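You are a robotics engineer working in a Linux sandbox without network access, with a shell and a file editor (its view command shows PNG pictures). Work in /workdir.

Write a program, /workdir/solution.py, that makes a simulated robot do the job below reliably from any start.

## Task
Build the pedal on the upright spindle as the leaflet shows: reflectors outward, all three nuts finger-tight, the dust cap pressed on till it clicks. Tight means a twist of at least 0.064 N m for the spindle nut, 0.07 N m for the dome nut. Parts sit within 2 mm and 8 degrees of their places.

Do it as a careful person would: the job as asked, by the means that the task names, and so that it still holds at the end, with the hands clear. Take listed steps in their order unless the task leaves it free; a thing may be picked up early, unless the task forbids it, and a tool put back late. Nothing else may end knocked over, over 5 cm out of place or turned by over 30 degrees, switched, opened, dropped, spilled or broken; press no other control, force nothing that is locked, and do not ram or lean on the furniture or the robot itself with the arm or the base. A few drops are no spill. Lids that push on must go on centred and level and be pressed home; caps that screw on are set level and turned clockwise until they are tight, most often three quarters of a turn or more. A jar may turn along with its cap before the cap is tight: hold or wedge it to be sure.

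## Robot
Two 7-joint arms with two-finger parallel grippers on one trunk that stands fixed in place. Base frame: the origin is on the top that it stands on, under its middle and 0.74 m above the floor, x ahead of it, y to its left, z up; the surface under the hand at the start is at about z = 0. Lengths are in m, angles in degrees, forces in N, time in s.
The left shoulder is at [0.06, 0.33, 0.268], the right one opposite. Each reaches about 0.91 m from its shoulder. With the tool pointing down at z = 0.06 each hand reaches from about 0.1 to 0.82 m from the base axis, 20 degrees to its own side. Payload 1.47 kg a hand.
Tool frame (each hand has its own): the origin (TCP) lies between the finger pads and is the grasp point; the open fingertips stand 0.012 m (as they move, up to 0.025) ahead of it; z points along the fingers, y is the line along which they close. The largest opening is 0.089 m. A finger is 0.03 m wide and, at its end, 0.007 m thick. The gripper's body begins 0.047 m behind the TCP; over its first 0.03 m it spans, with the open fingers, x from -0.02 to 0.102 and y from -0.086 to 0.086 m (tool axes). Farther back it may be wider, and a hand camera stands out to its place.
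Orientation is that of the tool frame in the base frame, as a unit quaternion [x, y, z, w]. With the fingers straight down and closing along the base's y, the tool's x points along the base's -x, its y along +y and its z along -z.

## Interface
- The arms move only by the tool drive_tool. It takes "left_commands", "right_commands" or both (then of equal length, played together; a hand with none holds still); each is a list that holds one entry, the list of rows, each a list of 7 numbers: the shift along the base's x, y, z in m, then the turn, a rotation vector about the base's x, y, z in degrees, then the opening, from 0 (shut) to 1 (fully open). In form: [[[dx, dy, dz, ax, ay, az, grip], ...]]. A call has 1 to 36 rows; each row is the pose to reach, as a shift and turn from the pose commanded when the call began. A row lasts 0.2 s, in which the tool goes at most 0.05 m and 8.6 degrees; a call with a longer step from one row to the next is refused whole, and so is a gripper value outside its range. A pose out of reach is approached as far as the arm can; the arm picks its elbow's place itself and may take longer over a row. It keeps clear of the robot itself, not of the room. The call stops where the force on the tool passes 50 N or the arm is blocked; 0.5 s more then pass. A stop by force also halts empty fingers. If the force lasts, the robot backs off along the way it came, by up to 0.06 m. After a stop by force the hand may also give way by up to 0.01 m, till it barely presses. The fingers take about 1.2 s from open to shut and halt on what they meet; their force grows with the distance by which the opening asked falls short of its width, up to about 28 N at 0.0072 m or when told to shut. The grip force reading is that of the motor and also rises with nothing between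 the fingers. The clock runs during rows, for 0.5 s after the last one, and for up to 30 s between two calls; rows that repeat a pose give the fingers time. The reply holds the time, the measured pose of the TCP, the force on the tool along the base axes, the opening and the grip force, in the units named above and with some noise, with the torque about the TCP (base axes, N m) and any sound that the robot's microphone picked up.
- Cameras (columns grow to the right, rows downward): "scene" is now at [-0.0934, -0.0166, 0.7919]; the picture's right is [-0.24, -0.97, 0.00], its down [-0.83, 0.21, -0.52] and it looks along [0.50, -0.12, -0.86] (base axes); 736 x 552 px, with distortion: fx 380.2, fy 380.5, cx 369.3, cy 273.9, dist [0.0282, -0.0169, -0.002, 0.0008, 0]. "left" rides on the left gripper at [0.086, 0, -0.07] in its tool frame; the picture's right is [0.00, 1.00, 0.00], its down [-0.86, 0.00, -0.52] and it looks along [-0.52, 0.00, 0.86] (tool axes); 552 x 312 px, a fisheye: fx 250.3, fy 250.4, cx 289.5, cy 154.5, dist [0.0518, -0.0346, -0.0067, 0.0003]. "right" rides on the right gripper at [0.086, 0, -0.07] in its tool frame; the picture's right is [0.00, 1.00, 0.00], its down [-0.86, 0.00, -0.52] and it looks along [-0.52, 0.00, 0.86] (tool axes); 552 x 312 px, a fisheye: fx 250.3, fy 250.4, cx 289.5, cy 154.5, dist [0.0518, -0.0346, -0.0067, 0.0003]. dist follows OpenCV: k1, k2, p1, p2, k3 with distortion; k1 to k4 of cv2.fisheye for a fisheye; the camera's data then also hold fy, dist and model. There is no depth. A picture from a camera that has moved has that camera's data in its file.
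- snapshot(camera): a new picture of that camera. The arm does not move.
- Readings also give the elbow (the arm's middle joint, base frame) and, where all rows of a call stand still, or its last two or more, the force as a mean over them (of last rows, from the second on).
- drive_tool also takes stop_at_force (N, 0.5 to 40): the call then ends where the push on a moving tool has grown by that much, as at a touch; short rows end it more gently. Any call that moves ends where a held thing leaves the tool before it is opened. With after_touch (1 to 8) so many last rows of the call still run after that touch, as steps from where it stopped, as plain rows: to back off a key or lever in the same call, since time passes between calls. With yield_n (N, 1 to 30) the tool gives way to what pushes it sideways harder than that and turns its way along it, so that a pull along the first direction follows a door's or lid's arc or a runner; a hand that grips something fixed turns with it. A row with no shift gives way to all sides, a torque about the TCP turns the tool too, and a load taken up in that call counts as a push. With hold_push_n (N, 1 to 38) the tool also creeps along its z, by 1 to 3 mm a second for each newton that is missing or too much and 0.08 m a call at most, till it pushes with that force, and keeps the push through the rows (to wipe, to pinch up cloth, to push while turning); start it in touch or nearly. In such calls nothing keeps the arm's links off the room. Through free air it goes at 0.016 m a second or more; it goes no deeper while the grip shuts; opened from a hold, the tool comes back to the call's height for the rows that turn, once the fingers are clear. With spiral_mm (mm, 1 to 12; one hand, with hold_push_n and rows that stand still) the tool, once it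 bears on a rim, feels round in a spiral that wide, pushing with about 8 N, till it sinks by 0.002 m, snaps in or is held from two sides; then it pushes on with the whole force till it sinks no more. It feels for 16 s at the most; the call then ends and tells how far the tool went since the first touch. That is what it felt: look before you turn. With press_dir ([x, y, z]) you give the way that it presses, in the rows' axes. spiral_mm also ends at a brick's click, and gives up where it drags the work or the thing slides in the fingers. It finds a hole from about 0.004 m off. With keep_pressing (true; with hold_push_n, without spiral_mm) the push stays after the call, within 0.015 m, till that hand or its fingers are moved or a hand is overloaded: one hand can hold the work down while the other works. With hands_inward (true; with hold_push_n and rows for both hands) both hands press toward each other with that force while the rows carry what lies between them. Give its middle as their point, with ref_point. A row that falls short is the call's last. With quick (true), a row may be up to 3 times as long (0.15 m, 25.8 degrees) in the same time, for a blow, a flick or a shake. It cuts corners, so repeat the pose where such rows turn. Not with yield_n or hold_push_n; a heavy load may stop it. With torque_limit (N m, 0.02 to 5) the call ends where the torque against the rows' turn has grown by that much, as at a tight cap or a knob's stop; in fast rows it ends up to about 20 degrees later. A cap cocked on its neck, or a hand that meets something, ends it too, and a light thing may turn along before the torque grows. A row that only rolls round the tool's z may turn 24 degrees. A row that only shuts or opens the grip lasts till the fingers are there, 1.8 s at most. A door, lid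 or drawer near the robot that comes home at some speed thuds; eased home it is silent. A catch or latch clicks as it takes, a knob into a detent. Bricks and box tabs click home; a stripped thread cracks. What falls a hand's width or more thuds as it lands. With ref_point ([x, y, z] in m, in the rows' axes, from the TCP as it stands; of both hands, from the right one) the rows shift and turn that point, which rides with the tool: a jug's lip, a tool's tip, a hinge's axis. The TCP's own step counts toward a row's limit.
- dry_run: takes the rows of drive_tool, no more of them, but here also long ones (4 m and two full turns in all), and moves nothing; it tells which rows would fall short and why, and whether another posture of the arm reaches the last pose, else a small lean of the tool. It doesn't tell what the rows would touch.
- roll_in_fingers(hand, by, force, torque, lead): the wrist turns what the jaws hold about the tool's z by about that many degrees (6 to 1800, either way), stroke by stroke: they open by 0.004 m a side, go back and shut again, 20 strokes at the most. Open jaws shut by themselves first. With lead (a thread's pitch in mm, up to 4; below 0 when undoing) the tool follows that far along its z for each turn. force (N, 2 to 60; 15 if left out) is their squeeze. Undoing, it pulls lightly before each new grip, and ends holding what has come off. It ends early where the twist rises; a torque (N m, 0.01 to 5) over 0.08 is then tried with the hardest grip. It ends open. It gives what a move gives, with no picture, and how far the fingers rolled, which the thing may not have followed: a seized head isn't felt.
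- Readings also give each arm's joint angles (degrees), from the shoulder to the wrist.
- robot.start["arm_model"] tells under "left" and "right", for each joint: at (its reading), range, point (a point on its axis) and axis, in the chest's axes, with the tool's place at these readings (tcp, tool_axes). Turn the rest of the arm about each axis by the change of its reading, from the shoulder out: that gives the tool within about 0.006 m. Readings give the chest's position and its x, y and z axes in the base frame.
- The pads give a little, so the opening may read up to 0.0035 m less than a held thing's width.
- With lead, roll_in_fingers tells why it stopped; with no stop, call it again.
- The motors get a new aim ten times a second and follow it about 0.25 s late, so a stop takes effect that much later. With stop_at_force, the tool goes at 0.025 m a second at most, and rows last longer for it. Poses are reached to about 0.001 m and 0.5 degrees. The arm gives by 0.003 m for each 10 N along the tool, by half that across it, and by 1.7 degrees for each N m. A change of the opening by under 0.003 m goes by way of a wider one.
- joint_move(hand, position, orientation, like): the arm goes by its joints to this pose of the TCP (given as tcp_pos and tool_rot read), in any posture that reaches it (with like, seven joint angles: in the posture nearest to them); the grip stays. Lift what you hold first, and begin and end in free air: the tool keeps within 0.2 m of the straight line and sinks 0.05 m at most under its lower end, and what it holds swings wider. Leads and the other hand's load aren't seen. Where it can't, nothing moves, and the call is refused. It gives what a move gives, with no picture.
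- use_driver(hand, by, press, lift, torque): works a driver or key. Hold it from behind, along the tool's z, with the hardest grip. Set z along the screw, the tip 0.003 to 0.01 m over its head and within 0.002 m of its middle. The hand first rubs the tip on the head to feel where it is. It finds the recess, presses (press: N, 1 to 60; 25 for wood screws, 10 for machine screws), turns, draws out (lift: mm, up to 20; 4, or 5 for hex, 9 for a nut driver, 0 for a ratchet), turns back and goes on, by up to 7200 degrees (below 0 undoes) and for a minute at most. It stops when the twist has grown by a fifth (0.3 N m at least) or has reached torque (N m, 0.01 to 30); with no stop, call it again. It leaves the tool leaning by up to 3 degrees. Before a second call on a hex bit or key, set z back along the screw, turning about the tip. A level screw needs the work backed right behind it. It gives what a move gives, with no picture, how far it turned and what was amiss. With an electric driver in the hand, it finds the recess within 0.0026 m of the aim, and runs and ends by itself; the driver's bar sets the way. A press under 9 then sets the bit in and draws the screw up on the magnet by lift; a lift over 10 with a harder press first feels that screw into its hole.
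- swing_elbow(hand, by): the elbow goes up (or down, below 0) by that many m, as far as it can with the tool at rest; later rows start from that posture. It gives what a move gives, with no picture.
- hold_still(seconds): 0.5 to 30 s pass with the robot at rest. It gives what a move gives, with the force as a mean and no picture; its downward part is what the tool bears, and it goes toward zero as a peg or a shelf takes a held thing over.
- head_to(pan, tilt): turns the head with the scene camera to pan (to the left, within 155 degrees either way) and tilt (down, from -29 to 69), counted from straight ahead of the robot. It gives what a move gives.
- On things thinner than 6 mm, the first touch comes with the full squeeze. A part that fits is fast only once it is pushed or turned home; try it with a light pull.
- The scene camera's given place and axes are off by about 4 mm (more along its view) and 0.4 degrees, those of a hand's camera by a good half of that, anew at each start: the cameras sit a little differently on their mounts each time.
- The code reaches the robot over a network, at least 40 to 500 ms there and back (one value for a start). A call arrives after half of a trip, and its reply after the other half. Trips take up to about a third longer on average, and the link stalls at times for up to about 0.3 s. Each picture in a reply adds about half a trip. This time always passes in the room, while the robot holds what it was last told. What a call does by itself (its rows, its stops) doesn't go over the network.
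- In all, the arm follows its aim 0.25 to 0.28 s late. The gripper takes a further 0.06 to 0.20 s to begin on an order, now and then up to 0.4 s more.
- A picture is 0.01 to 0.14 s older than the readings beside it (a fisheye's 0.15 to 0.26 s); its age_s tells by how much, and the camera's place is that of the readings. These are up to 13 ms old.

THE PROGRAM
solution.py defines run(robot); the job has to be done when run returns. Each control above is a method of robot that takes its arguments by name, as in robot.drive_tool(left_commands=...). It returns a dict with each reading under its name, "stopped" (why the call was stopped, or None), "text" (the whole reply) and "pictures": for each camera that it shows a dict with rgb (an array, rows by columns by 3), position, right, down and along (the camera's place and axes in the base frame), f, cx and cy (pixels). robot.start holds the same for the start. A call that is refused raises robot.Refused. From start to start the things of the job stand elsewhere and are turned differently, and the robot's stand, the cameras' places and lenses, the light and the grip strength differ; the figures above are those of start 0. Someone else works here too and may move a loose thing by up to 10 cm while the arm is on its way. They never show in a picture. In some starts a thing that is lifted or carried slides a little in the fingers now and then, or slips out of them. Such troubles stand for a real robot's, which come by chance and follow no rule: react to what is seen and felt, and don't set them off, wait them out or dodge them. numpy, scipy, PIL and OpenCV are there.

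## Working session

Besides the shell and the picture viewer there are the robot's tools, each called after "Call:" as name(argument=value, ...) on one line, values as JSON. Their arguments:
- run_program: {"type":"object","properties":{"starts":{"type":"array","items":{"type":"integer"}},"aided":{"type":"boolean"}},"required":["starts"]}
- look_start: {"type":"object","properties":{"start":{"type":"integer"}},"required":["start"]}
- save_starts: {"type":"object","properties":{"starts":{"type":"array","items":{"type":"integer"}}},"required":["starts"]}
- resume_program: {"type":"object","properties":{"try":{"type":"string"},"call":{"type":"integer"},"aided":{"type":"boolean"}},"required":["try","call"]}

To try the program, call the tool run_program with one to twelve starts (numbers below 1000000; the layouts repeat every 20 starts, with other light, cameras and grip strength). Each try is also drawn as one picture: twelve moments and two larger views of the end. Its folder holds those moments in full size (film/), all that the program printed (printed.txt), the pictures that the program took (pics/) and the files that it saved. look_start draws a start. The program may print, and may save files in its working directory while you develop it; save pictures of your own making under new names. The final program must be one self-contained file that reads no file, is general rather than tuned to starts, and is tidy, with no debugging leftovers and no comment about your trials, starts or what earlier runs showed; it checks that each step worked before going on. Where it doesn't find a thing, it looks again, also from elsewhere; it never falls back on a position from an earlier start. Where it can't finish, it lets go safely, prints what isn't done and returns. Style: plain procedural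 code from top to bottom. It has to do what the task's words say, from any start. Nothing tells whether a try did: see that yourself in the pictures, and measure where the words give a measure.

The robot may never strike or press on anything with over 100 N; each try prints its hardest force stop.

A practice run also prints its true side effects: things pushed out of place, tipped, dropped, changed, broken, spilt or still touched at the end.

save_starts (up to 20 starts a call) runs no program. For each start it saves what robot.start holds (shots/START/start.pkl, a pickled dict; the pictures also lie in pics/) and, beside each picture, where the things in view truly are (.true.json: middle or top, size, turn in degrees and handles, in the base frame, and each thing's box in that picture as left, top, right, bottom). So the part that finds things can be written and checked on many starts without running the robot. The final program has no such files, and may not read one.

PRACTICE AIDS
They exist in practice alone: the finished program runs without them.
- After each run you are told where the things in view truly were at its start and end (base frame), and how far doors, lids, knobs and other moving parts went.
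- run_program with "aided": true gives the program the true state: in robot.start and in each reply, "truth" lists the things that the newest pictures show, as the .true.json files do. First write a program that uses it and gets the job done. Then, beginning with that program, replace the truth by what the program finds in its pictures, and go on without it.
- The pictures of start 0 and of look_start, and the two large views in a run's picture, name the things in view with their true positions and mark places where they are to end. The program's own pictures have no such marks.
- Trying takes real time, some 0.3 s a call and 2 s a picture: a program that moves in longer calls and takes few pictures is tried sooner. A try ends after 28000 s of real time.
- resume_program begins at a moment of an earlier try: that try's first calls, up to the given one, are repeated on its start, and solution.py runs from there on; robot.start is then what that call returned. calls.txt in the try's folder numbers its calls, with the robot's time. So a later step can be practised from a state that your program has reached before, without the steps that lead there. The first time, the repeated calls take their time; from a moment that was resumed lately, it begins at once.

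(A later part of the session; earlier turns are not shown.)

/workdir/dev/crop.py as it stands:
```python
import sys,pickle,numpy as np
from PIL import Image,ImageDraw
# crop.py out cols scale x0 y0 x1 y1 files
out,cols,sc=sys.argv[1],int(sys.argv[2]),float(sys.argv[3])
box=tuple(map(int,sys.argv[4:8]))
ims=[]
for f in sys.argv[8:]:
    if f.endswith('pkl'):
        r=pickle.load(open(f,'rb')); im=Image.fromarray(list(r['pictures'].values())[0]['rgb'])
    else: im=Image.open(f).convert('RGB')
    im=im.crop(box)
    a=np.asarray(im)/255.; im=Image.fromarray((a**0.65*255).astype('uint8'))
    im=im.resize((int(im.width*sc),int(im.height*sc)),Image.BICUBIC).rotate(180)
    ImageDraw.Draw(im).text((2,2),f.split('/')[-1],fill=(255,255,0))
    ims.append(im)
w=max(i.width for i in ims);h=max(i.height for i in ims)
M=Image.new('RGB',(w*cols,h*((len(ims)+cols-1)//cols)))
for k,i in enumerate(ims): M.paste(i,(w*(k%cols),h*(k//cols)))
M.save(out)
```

Call:
run_program(starts=[0])

```text
start 0: the program ran to its end; ended at 67 s after 73 calls; force stops 0; side effects: none; picture: runs/004_start0/film.png
truly, at the start (base frame, m): large bearing middle [0.286, 0.059, 0.025], turned -90.0 degrees; pedal barrel middle [0.42, 0.025, 0.052], turned -90.0 degrees; small bearing middle [0.286, -0.009, 0.025], turned -90.0 degrees; brass washer middle [0.346, 0.059, 0.023], turned -90.0 degrees; pedal end plate middle [0.295, -0.258, 0.019], turned -87.0 degrees; rubber tread middle [0.486, -0.225, 0.031], turned -55.0 degrees; amber reflector middle [0.35, -0.287, 0.041], turned 3.0 degrees; rubber tread middle [0.453, -0.128, 0.031], turned 159.0 degrees; amber reflector middle [0.347, -0.223, 0.041], turned 3.0 degrees; spindle nut middle [0.346, -0.009,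 0.025], turned -90.0 degrees; dust cap middle [0.24, -0.089, 0.01], turned 60.0 degrees; dome nut middle [0.362, -0.359, 0.007], turned 98.0 degrees; dome nut middle [0.501, -0.139, 0.007], turned -40.0 degrees; spoke guard middle [0.451, 0.16, 0.077], turned -90.0 degrees; shiny twenty-eight-tooth sprocket middle [0.403, 0.16, 0.065], turned -90.0 degrees; shiny sixteen-tooth sprocket middle [0.354, 0.16, 0.041], turned -90.0 degrees
truly, at the end (base frame, m): large bearing middle [0.286, 0.059, 0.025], turned -90.0 degrees; pedal barrel middle [0.42, 0.025, 0.052], turned -90.0 degrees; small bearing middle [0.286, -0.009, 0.025], turned -90.0 degrees; brass washer middle [0.346, 0.059, 0.023], turned -90.0 degrees; pedal end plate middle [0.295, -0.258, 0.019], turned -87.0 degrees; rubber tread middle [0.486, -0.225, 0.031], turned -55.0 degrees; amber reflector middle [0.35, -0.287, 0.041], turned 3.0 degrees; rubber tread middle [0.453, -0.128, 0.031], turned 159.0 degrees; amber reflector middle [0.347, -0.223, 0.041], turned 3.0 degrees; spindle nut middle [0.346, -0.009, 0.025], turned -90.0 degrees; dust cap middle [0.24, -0.089, 0.01], turned 60.0 degrees; dome nut middle [0.362, -0.359, 0.007], turned 98.0 degrees; dome nut middle [0.501, -0.139, 0.007], turned -40.0 degrees; peg board middle [0.327, -0.256, 0.012], turned -87.0 degrees; peg board middle [0.358, 0.025, 0.019], turned -90.0 degrees; leaflet middle [0.63, -0.139, 0.133], turned -92.0 degrees
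.1] [0.0, 0.0, -0.01] o 0.0887 0.1 None
d [0. 0. 0.] t 55.2 err [-0.2 -0.2  0.1] [0.06 0.1  0.04] F [-0.4, -0.4, 0.0] [0.0, 0.04, 0.0] o 0.0887 0.1 None
d [0. 0. 0.] t 56.0 err [-0.2 -0.3  0. ] [-0.02 -0.04 -0.1 ] F [-0.1, 1.3, 0.1] [-0.01, -0.03, -0.01] o 0.0887 0.1 None
d [0. 0. 0.] t 57.5 err [-0.3 -0.4  0.8] [-0.   -0.    0.11] F [0.6, -0.1, 0.1] [-0.03, -0.01, 0.01] o 0.0887 0.0 None
d [0. 0. 0.] t 58.3 err [-0.4 -0.2  0.8] [ 0.  0. -0.] F [0.3, 0.2, -0.1] [-0.02, 0.01, -0.01] o 0.0887 0.1 None
d [0. 0. 0.] t 59.9 err [-0.3 -0.2  0.8] [ 0.  0. -0.] F [0.4, -0.5, 0.4] [0.0, -0.04, 0.02] o 0.0442 0.0 None
d [0. 0. 0.] t 61.1 err [-0.4 -0.2  0.8] [ 0.  0. -0.] F [-0.2, -0.6, 0.2] [0.02, -0.03, -0.01] o 0.0266 0.1 None
d [0. 0. 0.] t 62.2 err [-0.3 -0.2  0.7] [ 0.  0. -0.] F [0.2, 0.4, -0.2] [0.01, 0.02, 0.01] o 0.017 0.1 None
d [0. 0. 0.] t 63.0 err [-0.3 -0.2  0.7] [ 0.  0. -0.] F [0.7, 0.3, -0.2] [-0.04, -0.03, -0.03] o 0.017 0.1 None
d [0. 0. 0.] t 64.0 err [-0.3 -0.2  0.7] [ 0.  0. -0.] F [0.6, -0.3, -0.4] [0.04, -0.03, -0.01] o 0.0087 0.1 None
d [0. 0. 0.] t 65.4 err [-0.4 -0.2  0.6] [ 0.  0. -0.] F [0.0, -0.3, -0.1] [0.01, -0.01, -0.01] o 0.0 22.8 None
time_s: 67.1
left_tcp_pos: [0.2987, 0.2991, 0.3506]
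left_tool_rot: [-0.001, 1.0, 0.0, 0.0]
left_ft_force: [-0.2, 0.5, 0.1]
left_mean force: [0.0, 0.2, 0.1]
left_wrist_torque: [-0.01, 0.04, 0.01]
left_opening: 0.0889
left_gripper_force: 0.1
left_joint angles: [38.8, -49.9, -17.9, 133.8, -13.7, 94.5, -154.0]
left_elbow: [-0.0801, 0.466, 0.4937]
right_tcp_pos: [0.3735, -0.1282, 0.1988]
right_tool_rot: [-0.001, 1.0, 0.001, 0.001]
right_ft_force: [0.4, 0.3, -0.6]
right_mean force: [0.01, -0.04, -0.08]
right_wrist_torque: [-0.03, 0.02, 0.01]
right_opening: 0.0
right_gripper_force: 22.1
right_joint angles: [91.7, -29.3, -53.5, 138.0, -26.2, 62.9, -125.6]
right_elbow: [0.1054, -0.4446, 0.5395]
chest position: [-0.0001, -0.0001, 0.2678]
chest axes: [[1.0, 0.0, 0.0], [0.0, 1.0, 0.0], [0.0, 0.0, 1.0]]
head pan, tilt: [-14.0, 58.8]
right hand would fall short: row 1 (row 1: the arm would meet the robot's body; short by 0.189 m and 0.0 degrees; no clear posture reaches the last pose from here; it does with the tool turned by [11.0, 11.0, 0.0] degrees about the base axes) dict_keys(['stopped', 'text', 'right hand would fall short', 'pictures'])
right hand would fall short: row 1 (row 1: joint 2, 4 at its end (1 is at the shoulder); short by 0.12 m and 0.0 degrees; another posture of the arm reaches the last pose)
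```

```bash
cd /workdir; cat runs/004_start0/printed.txt | grep -v -E '^left_|chest|head pan' | cut -c1-400 | tr -s ' '
```

```text
move left [0.3 0.3 0.35] -> [0.2988, 0.2998, 0.3507] None [38.8, -49.9, -18.0, 133.7, -13.7, 94.5, -154.1]
d [0. 0. 0.] t 2.8 err [0. 0. 0.] [0. 0. 0.] F [0.1, 0.2, -0.3] [-0.03, 0.0, 0.01] o 0.0887 0.1 None
d [0. 0. 0.] t 3.6 err [0. 0. 0.] [0. 0. 0.] F [-0.3, -0.3, -0.4] [-0.01, 0.0, 0.02] o 0.0887 0.0 None
d [ 20. 170. -180.] t 5.4 err [-0.3 -1.5 -1.1] [-0.34 0.23 -0.11] F [-0.1, 0.2, 0.7] [-0.02, -0.03, -0.05] o 0.0887 0.0 None
time_s: 5.4
right_tcp_pos: [0.3735, -0.1295, 0.1971]
right_tool_rot: [0.0, 1.0, -0.002, -0.001]
right_ft_force: [-0.1, 0.2, 0.7]
right_wrist_torque: [-0.02, -0.03, -0.05]
right_opening: 0.0887
right_gripper_force: 0.0
right_joint angles: [91.3, -28.7, -53.5, 138.0, -25.8, 62.8, -126.0]
right_elbow: [0.1054, -0.4438, 0.5406]
right joints allow a turn about the tool's z of: [320.0, -80.0]
d [0. 0. 0.] t 6.2 err [-0.2 -1.5 -0.6] [0. 0. 0.] F [0.8, 0.1, 0.4] [-0.02, -0.02, -0.01] o 0.0887 0.0 None
d [0. 0. 0.] t 7.0 err [-0.2 -1.5 -0.6] [0. 0. 0.] F [0.4, 0.7, -0.1] [-0.03, 0.0, 0.02] o 0.0887 0.1 None
d [0. 0. 0.] t 8.7 err [-0.2 -1.5 -0.6] [0. 0. 0.] F [0.3, -0.5, -0.8] [-0.01, 0.01, 0.01] o 0.0887 0.0 None
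time_s: 8.7
right_tcp_pos: [0.3736, -0.1295, 0.1976]
right_tool_rot: [-0.001, 1.0, 0.001, 0.001]
right_ft_force: [0.3, -0.5, -0.8]
right_mean force: [-0.09, -0.03, 0.1]
right_wrist_torque: [-0.01, 0.01, 0.01]
right_opening: 0.0887
right_gripper_force: 0.0
right_joint angles: [91.1, -29.1, -53.3, 138.2, -26.0, 62.6, -125.9]
right_elbow: [0.105, -0.4416, 0.5388]
right joints allow a turn about the tool's z of: [320.0, -80.0]
d [0.2 0. 0. ] t 9.4 err [ 0.1 -0.4 -0.6] [0. 0. 0.] F [1.0, 0.5, -0.7] [-0.01, 0.03, -0.01] o 0.0887 0.1 None
d [0.2 0. 0. ] t 10.3 err [ 0.9 -0.8 -0.7] [0. 0. 0.] F [0.0, 0.0, 0.2] [0.01, -0.01, -0.02] o 0.0887 0.0 None
d [0.2 0. 0. ] t 11.1 err [ 0.7 -0.9 -0.7] [0. 0. 0.] F [0.7, 0.1, -0.4] [0.0, -0.01, 0.0] o 0.0887 0.1 None
d [0.5 0. 0. ] t 11.9 err [ 0.2 -0.8 -0.7] [0. 0. 0.] F [0.4, 0.5, -0.2] [-0.02, -0.03, 0.01] o 0.0887 0.1 None
d [0.5 0. 0. ] t 12.7 err [-0.3 -0.8 -0.7] [0. 0. 0.] F [-1.2, -1.4, -0.2] [0.01, -0.01, 0.05] o 0.0887 0.1 None
d [-0.2 0. 0. ] t 13.4 err [0. 0.2 0.3] [0. 0. 0.] F [-1.4, -0.3, 0.5] [0.02, 0.01, 0.01] o 0.0887 0.0 None
d [-0.2 0. 0. ] t 14.3 err [0.2 0.1 0.2] [0. 0. 0.] F [0.3, 0.2, -0.2] [-0.02, -0.03, -0.01] o 0.0887 0.2 None
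d [-0.2 0. 0. ] t 15.1 err [0.4 0.1 0.2] [0. 0. 0.] F [-0.3, -0.2, 0.3] [0.01, 0.01, 0.0] o 0.0887 0.0 None
d [-0.5 0. 0. ] t 15.8 err [0.9 0.1 0.2] [0. 0. 0.] F [0.1, 0.5, -0.1] [0.0, 0.04, -0.03] o 0.0887 0.0 None
d [-0.5 0. 0. ] t 16.8 err [ 0. -0.4 0.2] [0. 0. 0.] F [-0.2, 0.2, 0.4] [-0.01, 0.03, 0.02] o 0.0887 0.0 None
d [1. 0. 0.] t 17.6 err [0.4 0.3 0.3] [0. 0. 0.] F [-0.8, -0.7, -1.2] [0.0, 0.0, 0.02] o 0.0887 0.0 None
d [-1. 0. 0.] t 18.4 err [ 0.3 -0.4 -1.1] [0. 0. 0.] F [-0.5, -0.6, -0.1] [0.0, 0.0, 0.01] o 0.0887 0.1 None
d [0. 0.2 0. ] t 19.2 err [ 0.4 -0.5 -1. ] [0. 0. 0.] F [-0.2, -0.4, -0.1] [0.06, 0.02, 0.0] o 0.0887 0.1 None
d [0. 0.2 0. ] t 20.0 err [ 0.1 -0.9 0.1] [0. 0. 0.] F [0.0, -0.2, 0.4] [-0.02, -0.02, 0.02] o 0.0887 0.0 None
d [0. 0.2 0. ] t 20.8 err [-0.6 0.4 0.2] [0. 0. 0.] F [0.0, -0.4, 0.3] [0.02, -0.02, -0.01] o 0.0887 0.0 None
d [0. 0.5 0. ] t 21.6 err [-0.5 -0.2 0.1] [0. 0. 0.] F [-0.9, 0.1, -0.4] [-0.01, 0.01, -0.01] o 0.0887 0.0 None
d [0. 0.5 0. ] t 22.4 err [-0.2 0.4 0.1] [0. 0. 0.] F [-0.3, 0.4, -0.9] [0.02, -0.01, -0.01] o 0.0887 0.1 None
d [ 0. -0.2 0. ] t 23.2 err [-0.2 0.6 0.1] [0. 0. 0.] F [0.5, 1.4, 0.3] [-0.01, 0.01, 0.0] o 0.0887 0.1 None
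d [ 0. -0.2 0. ] t 24.0 err [-0.2 0.7 0.1] [0. 0. 0.] F [-0.9, 0.2, 0.0] [0.02, 0.0, 0.03] o 0.0887 0.0 None
d [ 0. -0.2 0. ] t 24.8 err [-0.2 1. 0.1] [0. 0. 0.] F [1.2, -0.1, 0.5] [0.01, -0.01, -0.04] o 0.0887 0.0 None
d [ 0. -0.5 0. ] t 25.6 err [-0.4 0.2 0. ] [0. 0. 0.] F [0.7, -0.6, 0.0] [-0.03, 0.02, -0.01] o 0.0887 0.0 None
d [ 0. -0.5 0. ] t 26.4 err [-0.4 0.2 0.1] [0. 0. 0.] F [-0.8, 0.9, -1.2] [0.0, 0.01, 0.01] o 0.0887 0.1 None
d [0. 1. 0.] t 27.2 err [-0.3 -0.3 0. ] [0. 0. 0.] F [0.2, -0.1, 0.3] [0.04, -0.02, -0.02] o 0.0887 0.1 None
d [ 0. -1. 0.] t 28.0 err [ 0.6 -0.5 0.1] [0. 0. 0.] F [-0.2, -0.4, 0.9] [0.01, 0.02, -0.01] o 0.0887 0.1 None
d [0. 0. 0.2] t 28.8 err [ 0.6 -0.4 -0.1] [0. 0. 0.] F [0.6, 0.3, -0.1] [0.04, 0.0, -0.02] o 0.0887 0.1 None
d [0. 0. 0.2] t 29.6 err [ 0.4 -0.4 0.5] [0. 0. 0.] F [0.3, -0.9, 0.7] [-0.01, 0.01, -0.03] o 0.0887 0.1 None
d [0. 0. 0.2] t 30.4 err [ 0.4 -0.5 0.3] [0. 0. 0.] F [0.2, -0.2, 0.4] [0.01, 0.01, -0.01] o 0.0887 0.1 None
d [0. 0. 0.5] t 31.2 err [ 0.4 -0.5 -0.2] [0. 0. 0.] F [0.2, -0.5, 0.5] [-0.01, -0.01, 0.01] o 0.0887 0.1 None
d [0. 0. 0.5] t 32.0 err [0.8 0.6 0.5] [0. 0. 0.] F [0.0, -0.6, 0.8] [0.01, -0.02, 0.02] o 0.0887 0.1 None
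d [ 0. 0. -0.2] t 32.8 err [-0.3 0.6 0.3] [0. 0. 0.] F [0.1, -0.7, 0.5] [-0.02, 0.03, 0.0] o 0.0887 0.0 None
d [ 0. 0. -0.2] t 33.6 err [-0.4 0.6 -0.5] [0. 0. 0.] F [0.2, -0.3, 0.7] [0.03, -0.01, 0.03] o 0.0887 0.1 None
d [ 0. 0. -0.2] t 34.4 err [-0.4 0.7 -0.2] [0. 0. 0.] F [0.4, 0.0, 0.7] [-0.01, -0.03, 0.02] o 0.0887 0.1 None
d [ 0. 0. -0.5] t 35.2 err [-0.4 0.7 0.3] [0. 0. 0.] F [-0.4, 0.4, -0.4] [0.0, 0.03, 0.0] o 0.0887 0.0 None
d [ 0. 0. -0.5] t 36.0 err [-0.4 0.7 0.8] [0. 0. 0.] F [-0.9, -0.1, 0.2] [0.0, 0.01, -0.01] o 0.0887 0.0 None
d [0. 0. 1.] t 36.8 err [0.5 0.4 0.8] [0. 0. 0.] F [0.0, 0.0, -0.1] [-0.02, -0.01, 0.02] o 0.0887 0.1 None
d [ 0. 0. -1.] t 37.6 err [ 0.6 -0.1 0.2] [0. 0. 0.] F [-0.6, -0.2, 0.1] [-0.01, 0.0, 0.01] o 0.0887 0.0 None
d [ 0. 0. 30.] t 38.6 err [-0.1 -0.3 1.6] [0. 0. 0.] F [0.0, -0.6, 0.6] [-0.02, -0.01, 0.0] o 0.0887 0.1 None
d [0. 0. 0.] t 39.4 err [-0.2 -0.3 1.6] [0. 0. 0.] F [-0.2, 0.1, 1.5] [-0.01, 0.02, -0.01] o 0.0887 0.1 None
d [ 0. 0. -30.] t 40.4 err [ 0. -1.1 0.9] [-0.11 0.11 0. ] F [-0.1, 0.5, -0.1] [0.0, 0.03, 0.01] o 0.0887 0.0 None
d [0. 0. 0.] t 41.2 err [ 0.1 -0.2 0.8] [0. 0. 0.] F [0.7, 1.6, 0.7] [-0.04, 0.02, 0.0] o 0.0887 0.0 None
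d [ 0. 0. 30.] t 42.3 err [-0.7 -0.9 0.2] [0. 0. 0.] F [0.4, 0.8, -0.8] [0.0, 0.0, 0.02] o 0.0887 0.0 None
d [0. 0. 0.] t 43.1 err [-0.3 -0.8 0.7] [0. 0. 0.] F [0.2, 1.0, -0.4] [0.0, -0.02, -0.02] o 0.0887 0.0 None
d [ 0. 0. -30.] t 44.1 err [-1.5 0.3 1.1] [-0. 0.11 0. ] F [0.0, 0.2, 0.2] [-0.01, 0.02, -0.02] o 0.0887 0.1 None
d [0. 0. 0.] t 44.9 err [-1.7 -0.1 0.9] [0. 0. 0.] F [0.6, 0.3, -1.6] [0.0, 0.01, 0.02] o 0.0887 0.1 None
d [ 0. 0. 30.] t 45.9 err [-0.9 -0. 0.8] [0. 0. 0.] F [0.8, 0.0, -0.9] [-0.05, 0.0, 0.0] o 0.0887 0.1 None
d [0. 0. 0.] t 46.7 err [-0.9 -0.5 0.9] [0. 0. 0.] F [-0.4, 0.3, 0.6] [0.0, -0.01, 0.03] o 0.0887 0.1 None
d [ 0. 0. -30.] t 47.7 err [-1.4 0.1 0.8] [-0.11 0.11 0. ] F [0.0, 0.2, -0.4] [-0.01, 0.02, 0.0] o 0.0887 0.2 None
d [0. 0. 0.] t 48.6 err [-1.4 0.1 1.3] [0. 0. 0.] F [0.3, -0.7, 1.1] [0.01, 0.02, 0.01] o 0.0887 0.1 None
d [ 0. 0. -20.] t 51.2 err [ 0.1 -0.4 0.1] [-0. 0.11 0. ] F [-0.7, 0.5, -0.1] [-0.04, 0.01, -0.01] o 0.0887 0.0 None
d [ 0. 0. 20.] t 53.8 err [-0.1 0.1 0.5] [0. 0. 0.] F [-0.6, -0.5, -0.1] [0.0, 0.0, -0.01] o 0.0887 0.1 None
d [0. 0. 0.] t 55.2 err [-0.2 -0.2 0.1] [0.06 0.1 0.04] F [-0.4, -0.4, 0.0] [0.0, 0.04, 0.0] o 0.0887 0.1 None
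d [0. 0. 0.] t 56.0 err [-0.2 -0.3 0. ] [-0.02 -0.04 -0.1 ] F [-0.1, 1.3, 0.1] [-0.01, -0.03, -0.01] o 0.0887 0.1 None
d [0. 0. 0.] t 57.5 err [-0.3 -0.4 0.8] [-0. -0. 0.11] F [0.6, -0.1, 0.1] [-0.03, -0.01, 0.01] o 0.0887 0.0 None
d [0. 0. 0.] t 58.3 err [-0.4 -0.2 0.8] [ 0. 0. -0.] F [0.3, 0.2, -0.1] [-0.02, 0.01, -0.01] o 0.0887 0.1 None
d [0. 0. 0.] t 59.9 err [-0.3 -0.2 0.8] [ 0. 0. -0.] F [0.4, -0.5, 0.4] [0.0, -0.04, 0.02] o 0.0442 0.0 None
d [0. 0. 0.] t 61.1 err [-0.4 -0.2 0.8] [ 0. 0. -0.] F [-0.2, -0.6, 0.2] [0.02, -0.03, -0.01] o 0.0266 0.1 None
d [0. 0. 0.] t 62.2 err [-0.3 -0.2 0.7] [ 0. 0. -0.] F [0.2, 0.4, -0.2] [0.01, 0.02, 0.01] o 0.017 0.1 None
d [0. 0. 0.] t 63.0 err [-0.3 -0.2 0.7] [ 0. 0. -0.] F [0.7, 0.3, -0.2] [-0.04, -0.03, -0.03] o 0.017 0.1 None
d [0. 0. 0.] t 64.0 err [-0.3 -0.2 0.7] [ 0. 0. -0.] F [0.6, -0.3, -0.4] [0.04, -0.03, -0.01] o 0.0087 0.1 None
d [0. 0. 0.] t 65.4 err [-0.4 -0.2 0.6] [ 0. 0. -0.] F [0.0, -0.3, -0.1] [0.01, -0.01, -0.01] o 0.0 22.8 None
time_s: 67.1
right_tcp_pos: [0.3735, -0.1282, 0.1988]
right_tool_rot: [-0.001, 1.0, 0.001, 0.001]
right_ft_force: [0.4, 0.3, -0.6]
right_mean force: [0.01, -0.04, -0.08]
right_wrist_torque: [-0.03, 0.02, 0.01]
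right_opening: 0.0
right_gripper_force: 22.1
right_joint angles: [91.7, -29.3, -53.5, 138.0, -26.2, 62.9, -125.6]
right_elbow: [0.1054, -0.4446, 0.5395]
right hand would fall short: row 1 (row 1: the arm would meet the robot's body; short by 0.189 m and 0.0 degrees; no clear posture reaches the last pose from here; it does with the tool turned by [11.0, 11.0, 0.0] degrees about the base axes) dict_keys(['stopped', 'text', 'right hand would fall short', 'pictures'])
right hand would fall short: row 1 (row 1: joint 2, 4 at its end (1 is at the shoulder); short by 0.12 m and 0.0 degrees; another posture of the arm reaches the last pose)
```

```bash
cd /workdir; python3 -c "
import pickle,json,numpy as np
for i in range(20):
    s=pickle.load(open(f'shots/{i}/start.pkl','rb'))
    P=s['pictures']
    if i<4: print(i,[(P[c]['f'],P[c]['cx'],P[c]['cy'],list(P[c]['dist'])) for c in P])
    for c in ['scene','left','right']:
        for t in json.load(open(f'shots/{i}/pics/000_{c}.true.json'))['things']:
            if t['name'] in('leaflet',): print(i,c,t)
            
names=set()
for i in range(20):
    for c in ['scene','left','right']:
        for t in json.load(open(f'shots/{i}/pics/000_{c}.true.json'))['things']: names.add((t['name'],tuple(t['size'])))
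print(sorted(names))
" | cut -c1-1500
cat > dev/base.py <<'EOF'
import numpy as np, cv2, pickle
from scipy.spatial.transform import Rotation as Rot
DOWN = np.diag([-1.0, 1.0, -1.0])
CAM_T = np.array([0.086, 0, -0.07])
S = {}
def rz(a): return Rot.from_euler('z', a, degrees=True).as_matrix()
def ry(a): return Rot.from_euler('y', a, degrees=True).as_matrix()
def rx(a): return Rot.from_euler('x', a, degrees=True).as_matrix()
def init(robot):
    S['robot']=robot; S['r']=robot.start; S['n']=0
    S['grip']={h:min(1,robot.start[h+'_opening']/0.089) for h in ('left','right')}
    S['cmd']={h:pose(h) for h in ('left','right')}
def pose(h):
    r=S['r']; return np.array(r[h+'_tcp_pos']), Rot.from_quat(r[h+'_tool_rot']).as_matrix()
def rep(tag,h):
    r=S['r']
    print(tag,'t',r['time_s'],np.round(np.array(r[h+'_tcp_pos'])*1000,1),'F',r.get(h+'_mean force',r[h+'_ft_force']),'T',r[h+'_wrist_torque'],'o',r[h+'_opening'],r[h+'_gripper_force'],r['stopped'] or '',
      {k:v for k,v in r.items() if not k.startswith(('left','right','chest','head','text','time','truth','pict','stopped'))} or '')
def move(h,p=None,R=None,grip=None,step=0.04,ang=8,hold=1,quiet=True,**kw):
    p0,R0=S['cmd'][h]
    p=p0 if p is None else np.array(p,float); R=R0 if R is None else R
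    if grip is not None: S['grip'][h]=grip
    d=p-p0; rv=Rot.from_matrix(R@R0.T).as_rotvec(degrees=True)
    n=int(max(1,np.ceil(np.linalg.norm(d)/step),np.ceil(np.linalg.norm(rv)/ang)))
    rows=[[*map(float,d*k/n),*map(float,rv*k/n),S['grip'][h]] for k in range(1,n+1)]
    rows+= [rows[-1]]*hold
    r=S['r']=S['robot'].drive_tool(**{h+'_commands':[rows[:36]]},**kw)
    S['cmd'][h]=(p,R)
    if r['stopped'] or 'hold_push_n' in kw or 'yield_n' in kw or np.linalg.norm(pose(h)[0]-p)>0.004: S['cmd'][h]=pose(h); quiet=False
    if not quiet: rep('move',h)
    return r
def snap(c,name=None):
    r=S['robot'].snapshot(camera=c)
    if name: pickle.dump(r,open(name+'.pkl','wb'))
    return r
def look(h,target,dist,yaw=0,tilt=0,off=0,name=None,safe=0.2):
    R=rz(yaw)@ry(-tilt)@DOWN
    a=np.radians(31.2-off)
    along=R@np.array([-np.sin(a),0,np.cos(a)])
    c=np.array(target)-dist*along
    p=c-R@CAM_T
    p0,R0=S['cmd'][h]
    if p0[2]<safe-0.002: move(h,[p0[0],p0[1],safe],hold=0)
    move(h,[p[0],p[1],max(safe,p[2])],R,hold=2)
    if p[2]<safe: move(h,p,R,step=0.03,hold=2)
    snap(h,name)
EOF
cat > dev/e4.py <<'EOF'
def run(robot):
    init(robot)
    r=move('left',[0.3,0.3,0.35],DOWN)
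    h='right'
    move(h,[0.35,-0.125,0.3],DOWN)
    T=[0.375,-0.125,0.03]
    k=0
    for yaw,tilt,d in [(30,0,0.25),(0,0,0.25),(0,-20,0.22),(0,20,0.25),(0,0,0.35),(-45,0,0.24),(-90,0,0.25),(-90,25,0.25),(-90,-20,0.22),(-135,0,0.24),(-180,0,0.24),(-180,-20,0.22),(-225,0,0.25),(-270,0,0.25)]:
        look(h,T,d,yaw,tilt,8,'c%02d'%k,safe=0.15); k+=1
        print(yaw,tilt,S['r']['right_joint angles'])
    for yaw,tilt,d,z in [(-180,0,0.09,0.11),(-90,0,0.09,0.11),(-90,30,0.13,0.09),(0,0,0.09,0.11),(0,40,0.14,0.08)]:
        look(h,[0.375,-0.125,z],d,yaw,tilt,8,'c%02d'%k,safe=0.17); k+=1
EOF
cat dev/base.py dev/e4.py > solution.py
```

```text
0 [(380.2, 369.3, 273.9, [np.float64(0.0282), np.float64(-0.0169), np.float64(-0.002), np.float64(0.0008), np.float64(0.0)]), (250.3, 289.5, 154.5, [np.float64(0.0518), np.float64(-0.0346), np.float64(-0.0067), np.float64(0.0003)]), (250.3, 289.5, 154.5, [np.float64(0.0518), np.float64(-0.0346), np.float64(-0.0067), np.float64(0.0003)])]
1 [(367.3, 369.3, 273.9, [np.float64(0.0282), np.float64(-0.0169), np.float64(-0.002), np.float64(0.0008), np.float64(0.0)]), (250.3, 289.5, 154.5, [np.float64(0.0518), np.float64(-0.0346), np.float64(-0.0067), np.float64(0.0003)]), (250.3, 289.5, 154.5, [np.float64(0.0518), np.float64(-0.0346), np.float64(-0.0067), np.float64(0.0003)])]
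2 [(387.1, 369.3, 273.9, [np.float64(0.0282), np.float64(-0.0169), np.float64(-0.002), np.float64(0.0008), np.float64(0.0)]), (250.3, 289.5, 154.5, [np.float64(0.0518), np.float64(-0.0346), np.float64(-0.0067), np.float64(0.0003)]), (250.3, 289.5, 154.5, [np.float64(0.0518), np.float64(-0.0346), np.float64(-0.0067), np.float64(0.0003)])]
3 [(377.8, 369.3, 273.9, [np.float64(0.0282), np.float64(-0.0169), np.float64(-0.002), np.float64(0.0008), np.float64(0.0)]), (250.3, 289.5, 154.5, [np.float64(0.0518), np.float64(-0.0346), np.float64(-0.0067), np.float64(0.0003)]), (250.3, 289.5, 154.5, [np.float64(0.0518), np.float64(-0.0346), np.float64(-0.0067), np.float64(0.0003)])]
5 scene {'name': 'leaflet', 'centre': [0.528, -0.097, 0.133], 'size': [0.42, 0.193, 0.265], 'yaw': -91.0, 'tilt': 0, 'foot_top_z': [0.0, 0.265], 'box': [105, 77, 340, 272]}
5 left {'name': 'leaflet', 'centre': [0.528, -0.097, 0.133], 'size': [0.42, 0.193, 0.265], 'yaw': -91.0, 'tilt': 0, 'foot_top_z': [0.0, 0.265], 'box': [124, 118, 378, 270]}
5 right {'name': 'leaflet', 'centre': [0.528, -0.097, 0.133], 'size': [0.42, 0.193, 0.265], 'yaw': -91.0, 'tilt': 0, 'foot_top_z': [0.0, 0.265], 'box': [323, 113, 533, 274]}
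7 scene {'name': 'leaflet', 'centre': [0.568, -0.117, 0.133], 'size': [0.42, 0.193, 0.265], 'yaw': -93.0, 'tilt': 0, 'foot_top_z': [0.0, 0.265], 'box': [66, 157, 298, 340]}
7 left {'name': 'leaflet', 'centre': [0.568, -0.117, 0.133], 'size': [0.42, 0.193, 0.265], 'yaw': -93.0, 'tilt': 0, 'foot_top_z': [0.0, 0.265], 'box': [76, 114, 395, 316]}
7 right {'name': 'leaflet', 'centre': [0.568, -0.117, 0.133], 'size': [0.42, 0.193, 0.265], 'yaw': -93.0, 'tilt': 0, 'foot_top_z': [0.0, 0.265], 'box': [325, 125, 560, 336]}
10 scene {'name': 'leaflet', 'centre': [0.53, -0.056, 0.133], 'size': [0.42, 0.193, 0.265], 'yaw': -92.0, 'tilt': 0, 'foot_top_z': [0.0, 0.265], 'box': [159, 39, 388, 222]}
10 left {'name': 'leaflet', 'centre': [0.53, -0.056, 0.133], 'size': [0.42, 0.193, 0.265], 'yaw': -92.0, 'tilt': 0, 'foot_top_z': [0.0, 0.265], 'box': [103, 125, 381, 296]}
10 right {'name': 'leaflet', 'centre': [0.53, -0.056, 0.133], 'size': [0.42, 0.193, 0.265], 'yaw': -92.0, 'tilt': 0, 'foot_top_z': [0.0, 0.265], 'box': [318, 63, 555, 263]}
12 scene {'name': 'leaflet', 'centre': [0.447, -0.71, 0.133], 'size': [0.42, 0.193, 0.265], 'yaw': -90.0, 'tilt': 0, 'foot_top_z': [0.0, 0.265], 'box': [430, 44, 606, 193]}
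12 left {'name': 'leaflet', 'centre': [0.447, -0.71, 0.133], 'size': [0.42, 0.193, 0.265], 'yaw': -90.0, 'tilt': 0, 'foot_top_z': [0.0, 0.265], 'box': [9, 63, 101, 213]}
12 right {'name': 'leaflet', 'centre': [0.447, -0.71, 0.133], 'size': [0.42, 0.193, 0.265], 'yaw': -90.0, 'tilt': 0, 'foot_top_z': [0.0, 0.265], 'box': [8, 1, 280, 208]}
13 scene {'name': 'leaflet', 'centre': [0.505, -0.108, 0.133], 'size': [0.42, 0.193, 0.265], 'yaw': -91.0, 'tilt': 0, 'foot_top_z': [0.0, 0.265], 'box': [256, 49, 462, 211]}
13 left {'name': 'leaflet', 'centre': [0.505, -0.108, 0.133], 'size': [0.42, 0.193, 0.265], 'yaw': -91.0, 'tilt': 0, 'foot_top_z': [0.0, 0.265], 'box': [37, 45, 412, 272]}
13 right {'name': 'leaflet', 'centre': [0.505, -0.108, 0.133], 'size': [0.42, 0.193, 0.265], 'yaw': -91.0, 'tilt': 0, 'foot_top_z': [0.0, 0.265], 'box': [342, 93, 558, 281]}
18 scene {'name': 'leaflet', 'centre': [0.579, -0.139, 0.133], 'size': [0.42, 0.193, 0.265], 'yaw': -91.0, 'tilt': 0, 'foot_top_z': [0.0, 0.265], 'box': [210, 75, 387, 231]}
18 left {'name': 'leaflet', 'centre': [0.579, -0.139, 0.133], 'size': [0.42, 0.193, 0.265], 'yaw': -91.0, 'tilt': 0, 'foot_top_z': [0.0, 0.265], 'box': [61, 78, 361, 273]}
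18 right {'name': 'leaflet', 'centre': [0.579, -0.139, 0.133], 'size': [0.42, 0.193, 0.265], 'yaw': -91.0, 'tilt': 0, 'foot_top_z': [0.0, 0.265], 'box': [327, 136, 532, 297]}
[('amber reflector', (0.003, 0.016, 0.061)), ('brass washer', (0.015, 0.015, 0.002)), ('dome nut', (0.011, 0.013, 0.013)), ('dust cap', (0.025, 0.025, 0.02)), ('large bearing', (0.022, 0.022, 0.006)), ('leaflet', (0.42, 0.193, 0.265)), ('pedal barrel', (0.086, 0.029, 0.083)), ('pedal end plate', (0.086, 0.029, 0.002)), ('peg board', (0.124, 0.2, 0.024)), ('rubber tread', (0.024, 0.024, 0.062)), ('shiny sixteen-tooth sprocket', (0.069, 0.069, 0.002)), ('shiny twenty-eight-tooth sprocket', (0.117, 0.117, 0.002)), ('shiny twenty-tooth sprocket', (0.085, 0.085, 0.002)), ('small bearing', (0.016, 0.016, 0.005)), ('spindle nut', (0.013, 0.015, 0.006)), ('spoke guard', (0.142, 0.142, 0.002)), ('sprocket spacer', (0.042, 0.042, 0.003))]
```

Call:
run_program(starts=[0])

```text
start 0: the program ran to its end; ended at 59 s after 49 calls; force stops 0; side effects: none; picture: runs/005_start0/film.png
truly, at the start (base frame, m): large bearing middle [0.286, 0.059, 0.025], turned -90.0 degrees; pedal barrel middle [0.42, 0.025, 0.052], turned -90.0 degrees; small bearing middle [0.286, -0.009, 0.025], turned -90.0 degrees; brass washer middle [0.346, 0.059, 0.023], turned -90.0 degrees; pedal end plate middle [0.295, -0.258, 0.019], turned -87.0 degrees; rubber tread middle [0.486, -0.225, 0.031], turned -55.0 degrees; amber reflector middle [0.35, -0.287, 0.041], turned 3.0 degrees; rubber tread middle [0.453, -0.128, 0.031], turned 159.0 degrees; amber reflector middle [0.347, -0.223, 0.041], turned 3.0 degrees; spindle nut middle [0.346, -0.009, 0.025], turned -90.0 degrees; dust cap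 middle [0.24, -0.089, 0.01], turned 60.0 degrees; dome nut middle [0.362, -0.359, 0.007], turned 98.0 degrees; dome nut middle [0.501, -0.139, 0.007], turned -40.0 degrees; spoke guard middle [0.451, 0.16, 0.077], turned -90.0 degrees; shiny twenty-eight-tooth sprocket middle [0.403, 0.16, 0.065], turned -90.0 degrees; shiny sixteen-tooth sprocket middle [0.354, 0.16, 0.041], turned -90.0 degrees
truly, at the end (base frame, m): large bearing middle [0.286, 0.059, 0.025], turned -90.0 degrees; pedal barrel middle [0.42, 0.025, 0.052], turned -90.0 degrees; small bearing middle [0.286, -0.009, 0.025], turned -90.0 degrees; brass washer middle [0.346, 0.059, 0.023], turned -90.0 degrees; pedal end plate middle [0.295, -0.258, 0.019], turned -87.0 degrees; rubber tread middle [0.486, -0.225, 0.031], turned -55.0 degrees; amber reflector middle [0.35, -0.287, 0.041], turned 3.0 degrees; rubber tread middle [0.453, -0.128, 0.031], turned 159.0 degrees; amber reflector middle [0.347, -0.223, 0.041], turned 3.0 degrees; spindle nut middle [0.346, -0.009, 0.025], turned -90.0 degrees; dust cap middle [0.24, -0.089, 0.01], turned 60.0 degrees; dome nut middle [0.362, -0.359, 0.007], turned 98.0 degrees; dome nut middle [0.501, -0.139, 0.007], turned -40.0 degrees; peg board middle [0.327, -0.256, 0.012], turned -87.0 degrees; peg board middle [0.358, 0.025, 0.019], turned -90.0 degrees; leaflet middle [0.63, -0.139, 0.133], turned -92.0 degrees
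30 0 [94.0, -32.7, -55.5, 140.3, -30.0, 63.0, -152.1]
0 0 [88.0, -27.5, -49.9, 140.4, -24.2, 60.4, -125.7]
0 -20 [89.8, 22.6, -71.1, 116.5, 27.3, 78.5, -174.3]
0 20 [76.3, -40.8, -28.6, 160.7, -44.7, 52.3, -101.2]
0 0 [85.7, -37.8, -37.0, 134.0, -22.2, 78.5, -120.7]
-45 0 [77.5, -20.2, -41.2, 140.6, -16.1, 55.7, -87.6]
-90 0 [71.7, -17.2, -35.4, 138.0, -11.5, 56.7, -46.1]
-90 25 [76.6, 11.4, -27.7, 114.2, -11.5, 75.2, -36.8]
-90 -20 [66.7, -31.5, -50.0, 153.9, -7.0, 40.6, -65.1]
-135 0 [58.6, -14.5, -24.4, 138.9, -7.3, 54.6, -5.8]
-180 0 [51.4, -14.1, -18.4, 139.1, -5.4, 54.3, 36.6]
-180 -20 [47.4, -30.3, -5.2, 162.4, -27.8, 35.8, 63.7]
-225 0 [43.0, -15.1, -11.3, 138.8, -3.7, 56.1, 79.2]
-270 0 [39.2, -16.9, -7.3, 140.6, -2.6, 56.3, 123.7]
```

```bash
cd /workdir; cat > dev/cam.py <<'EOF'
import numpy as np, cv2, pickle
from scipy.spatial.transform import Rotation as Rot
def load(f):
    r=pickle.load(open(f,'rb')); return list(r['pictures'].values())[0]
def campose(p,cal=np.zeros(6)):
    R=np.array([p['right'],p['down'],p['along']]).T
    u,_,vt=np.linalg.svd(R); R=u@vt
    return p['position']+R@cal[:3], R@Rot.from_rotvec(cal[3:6]).as_matrix()
def proj(p,X,cal=np.zeros(6)):
    c,R=campose(p,cal); q=(np.asarray(X)-c)@R
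    r=np.hypot(q[...,0],q[...,1]); t=np.arctan2(r,q[...,2]); k=p['dist']; t2=t*t
    s=t*(1+t2*(k[0]+t2*(k[1]+t2*(k[2]+t2*k[3]))))/np.maximum(r,1e-12)
    return np.stack([p['f']*s*q[...,0]+p['cx'],p['fy']*s*q[...,1]+p['cy']],-1)
def ray(p,uv,cal=np.zeros(6)):
    c,R=campose(p,cal); uv=np.asarray(uv,float)
    x=(uv[...,0]-p['cx'])/p['f']; y=(uv[...,1]-p['cy'])/p['fy']; d=np.maximum(np.hypot(x,y),1e-9); t=d.copy(); k=p['dist']
    for _ in range(12):
        t2=t*t; t=d/(1+t2*(k[0]+t2*(k[1]+t2*(k[2]+t2*k[3]))))
    v=np.stack([np.sin(t)*x/d,np.sin(t)*y/d,np.cos(t)],-1)
    return c,v@R.T
def ortho(p,x0,x1,y0,y1,z,res,cal=np.zeros(6)):
    xs=np.arange(x1,x0,-res); ys=np.arange(y1,y0,-res)
    X=np.stack([*np.meshgrid(xs,ys,indexing='ij'),np.full((len(xs),len(ys)),z)],-1)
    uv=proj(p,X,cal).astype('float32')
    return cv2.remap(p['rgb'],uv[...,0],uv[...,1],cv2.INTER_CUBIC)
EOF
cat > dev/ba.py <<'EOF'
import sys,glob; sys.path.insert(0,'dev')
from cam import *
from scipy.optimize import least_squares
P=[load(f) for f in sorted(glob.glob(sys.argv[1]))][:14]
sift=cv2.SIFT_create(contrastThreshold=0.015)
F=[]
res=0.0006
for p in P:
    o=ortho(p,0.15,0.6,-0.35,0.1,0.0,res)
    k,d=sift.detectAndCompute(cv2.cvtColor(o,cv2.COLOR_RGB2GRAY),None)
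    pt=np.array([q.pt for q in k]); X=np.c_[0.6-pt[:,1]*res,0.1-pt[:,0]*res,0*pt[:,0]]
    F.append((proj(p,X),d,X))
M=[]
for i in range(len(P)):
    for j in range(i):
        m=cv2.BFMatcher().knnMatch(F[i][1],F[j][1],k=2)
        m=np.array([(a.queryIdx,a.trainIdx) for a,b in m if a.distance<0.7*b.distance and np.linalg.norm(F[i][2][a.queryIdx]-F[j][2][a.trainIdx])<0.03])
        if len(m)>5: M.append((i,j,F[i][0][m[:,0]],F[j][0][m[:,1]]))
def resid(cal,ret=False):
    out=[];Z=[]
    for i,j,a,b in M:
        c1,v1=ray(P[i],a,cal); c2,v2=ray(P[j],b,cal)
        n=np.cross(v1,v2); nn=np.linalg.norm(n,axis=1)
        out.append((n@(c2-c1))/np.maximum(nn,0.1)*1000)
        t=np.einsum('ij,ij->i',np.cross(c2-c1,v2),n)/nn**2; Z.append(c1+v1*t[:,None])
    return (out,np.vstack(Z)) if ret else np.concatenate(out)
r=least_squares(resid,np.zeros(6),loss='cauchy',f_scale=0.3,x_scale=[1e-3]*3+[3e-3]*3)
print(len(r.fun),np.median(np.abs(resid(np.zeros(6)))),np.median(np.abs(r.fun)),r.x[:3]*1000,np.degrees(r.x[3:]))
o,Z=resid(r.x,True)
print([round(float(np.median(a)),2) for a in o if len(a)>25])
h,e=np.histogram(Z[np.abs(r.fun)<0.4,2]*1000,np.arange(-3,25,0.5)); print(list(zip(e.tolist(),h.tolist())))
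np.save('dev/cal0.npy',r.x)
EOF
python3 dev/ba.py 'runs/005_start0/c*.pkl'; R=runs/005_start0; python3 dev/crop.py pics/a.png 3 2.5 170 0 410 290 $R/c{01,10,14,16,17,18}.pkl
```

```text
1281 2.142077294301259 0.5771021700621408 [-3.43066853 -1.73400786  0.63543457] [ 0.07034329  0.18492263 -0.23701337]
[0.35, 0.32, 0.25, 0.23, -0.3, -0.18, -0.05, -0.31, -0.01, -0.12, -0.45, -0.07, 0.12, -0.17, -0.1, 0.16]
[(-3.0, 0), (-2.5, 0), (-2.0, 4), (-1.5, 3), (-1.0, 4), (-0.5, 6), (0.0, 4), (0.5, 7), (1.0, 5), (1.5, 5), (2.0, 2), (2.5, 11), (3.0, 6), (3.5, 3), (4.0, 3), (4.5, 4), (5.0, 4), (5.5, 7), (6.0, 4), (6.5, 7), (7.0, 3), (7.5, 8), (8.0, 4), (8.5, 4), (9.0, 6), (9.5, 7), (10.0, 9), (10.5, 18), (11.0, 17), (11.5, 6), (12.0, 6), (12.5, 11), (13.0, 6), (13.5, 5), (14.0, 6), (14.5, 4), (15.0, 3), (15.5, 4), (16.0, 3), (16.5, 5), (17.0, 6), (17.5, 5), (18.0, 6), (18.5, 6), (19.0, 13), (19.5, 9), (20.0, 13), (20.5, 5), (21.0, 10), (21.5, 6), (22.0, 2), (22.5, 4), (23.0, 7), (23.5, 4), (24.0, 4)]
```

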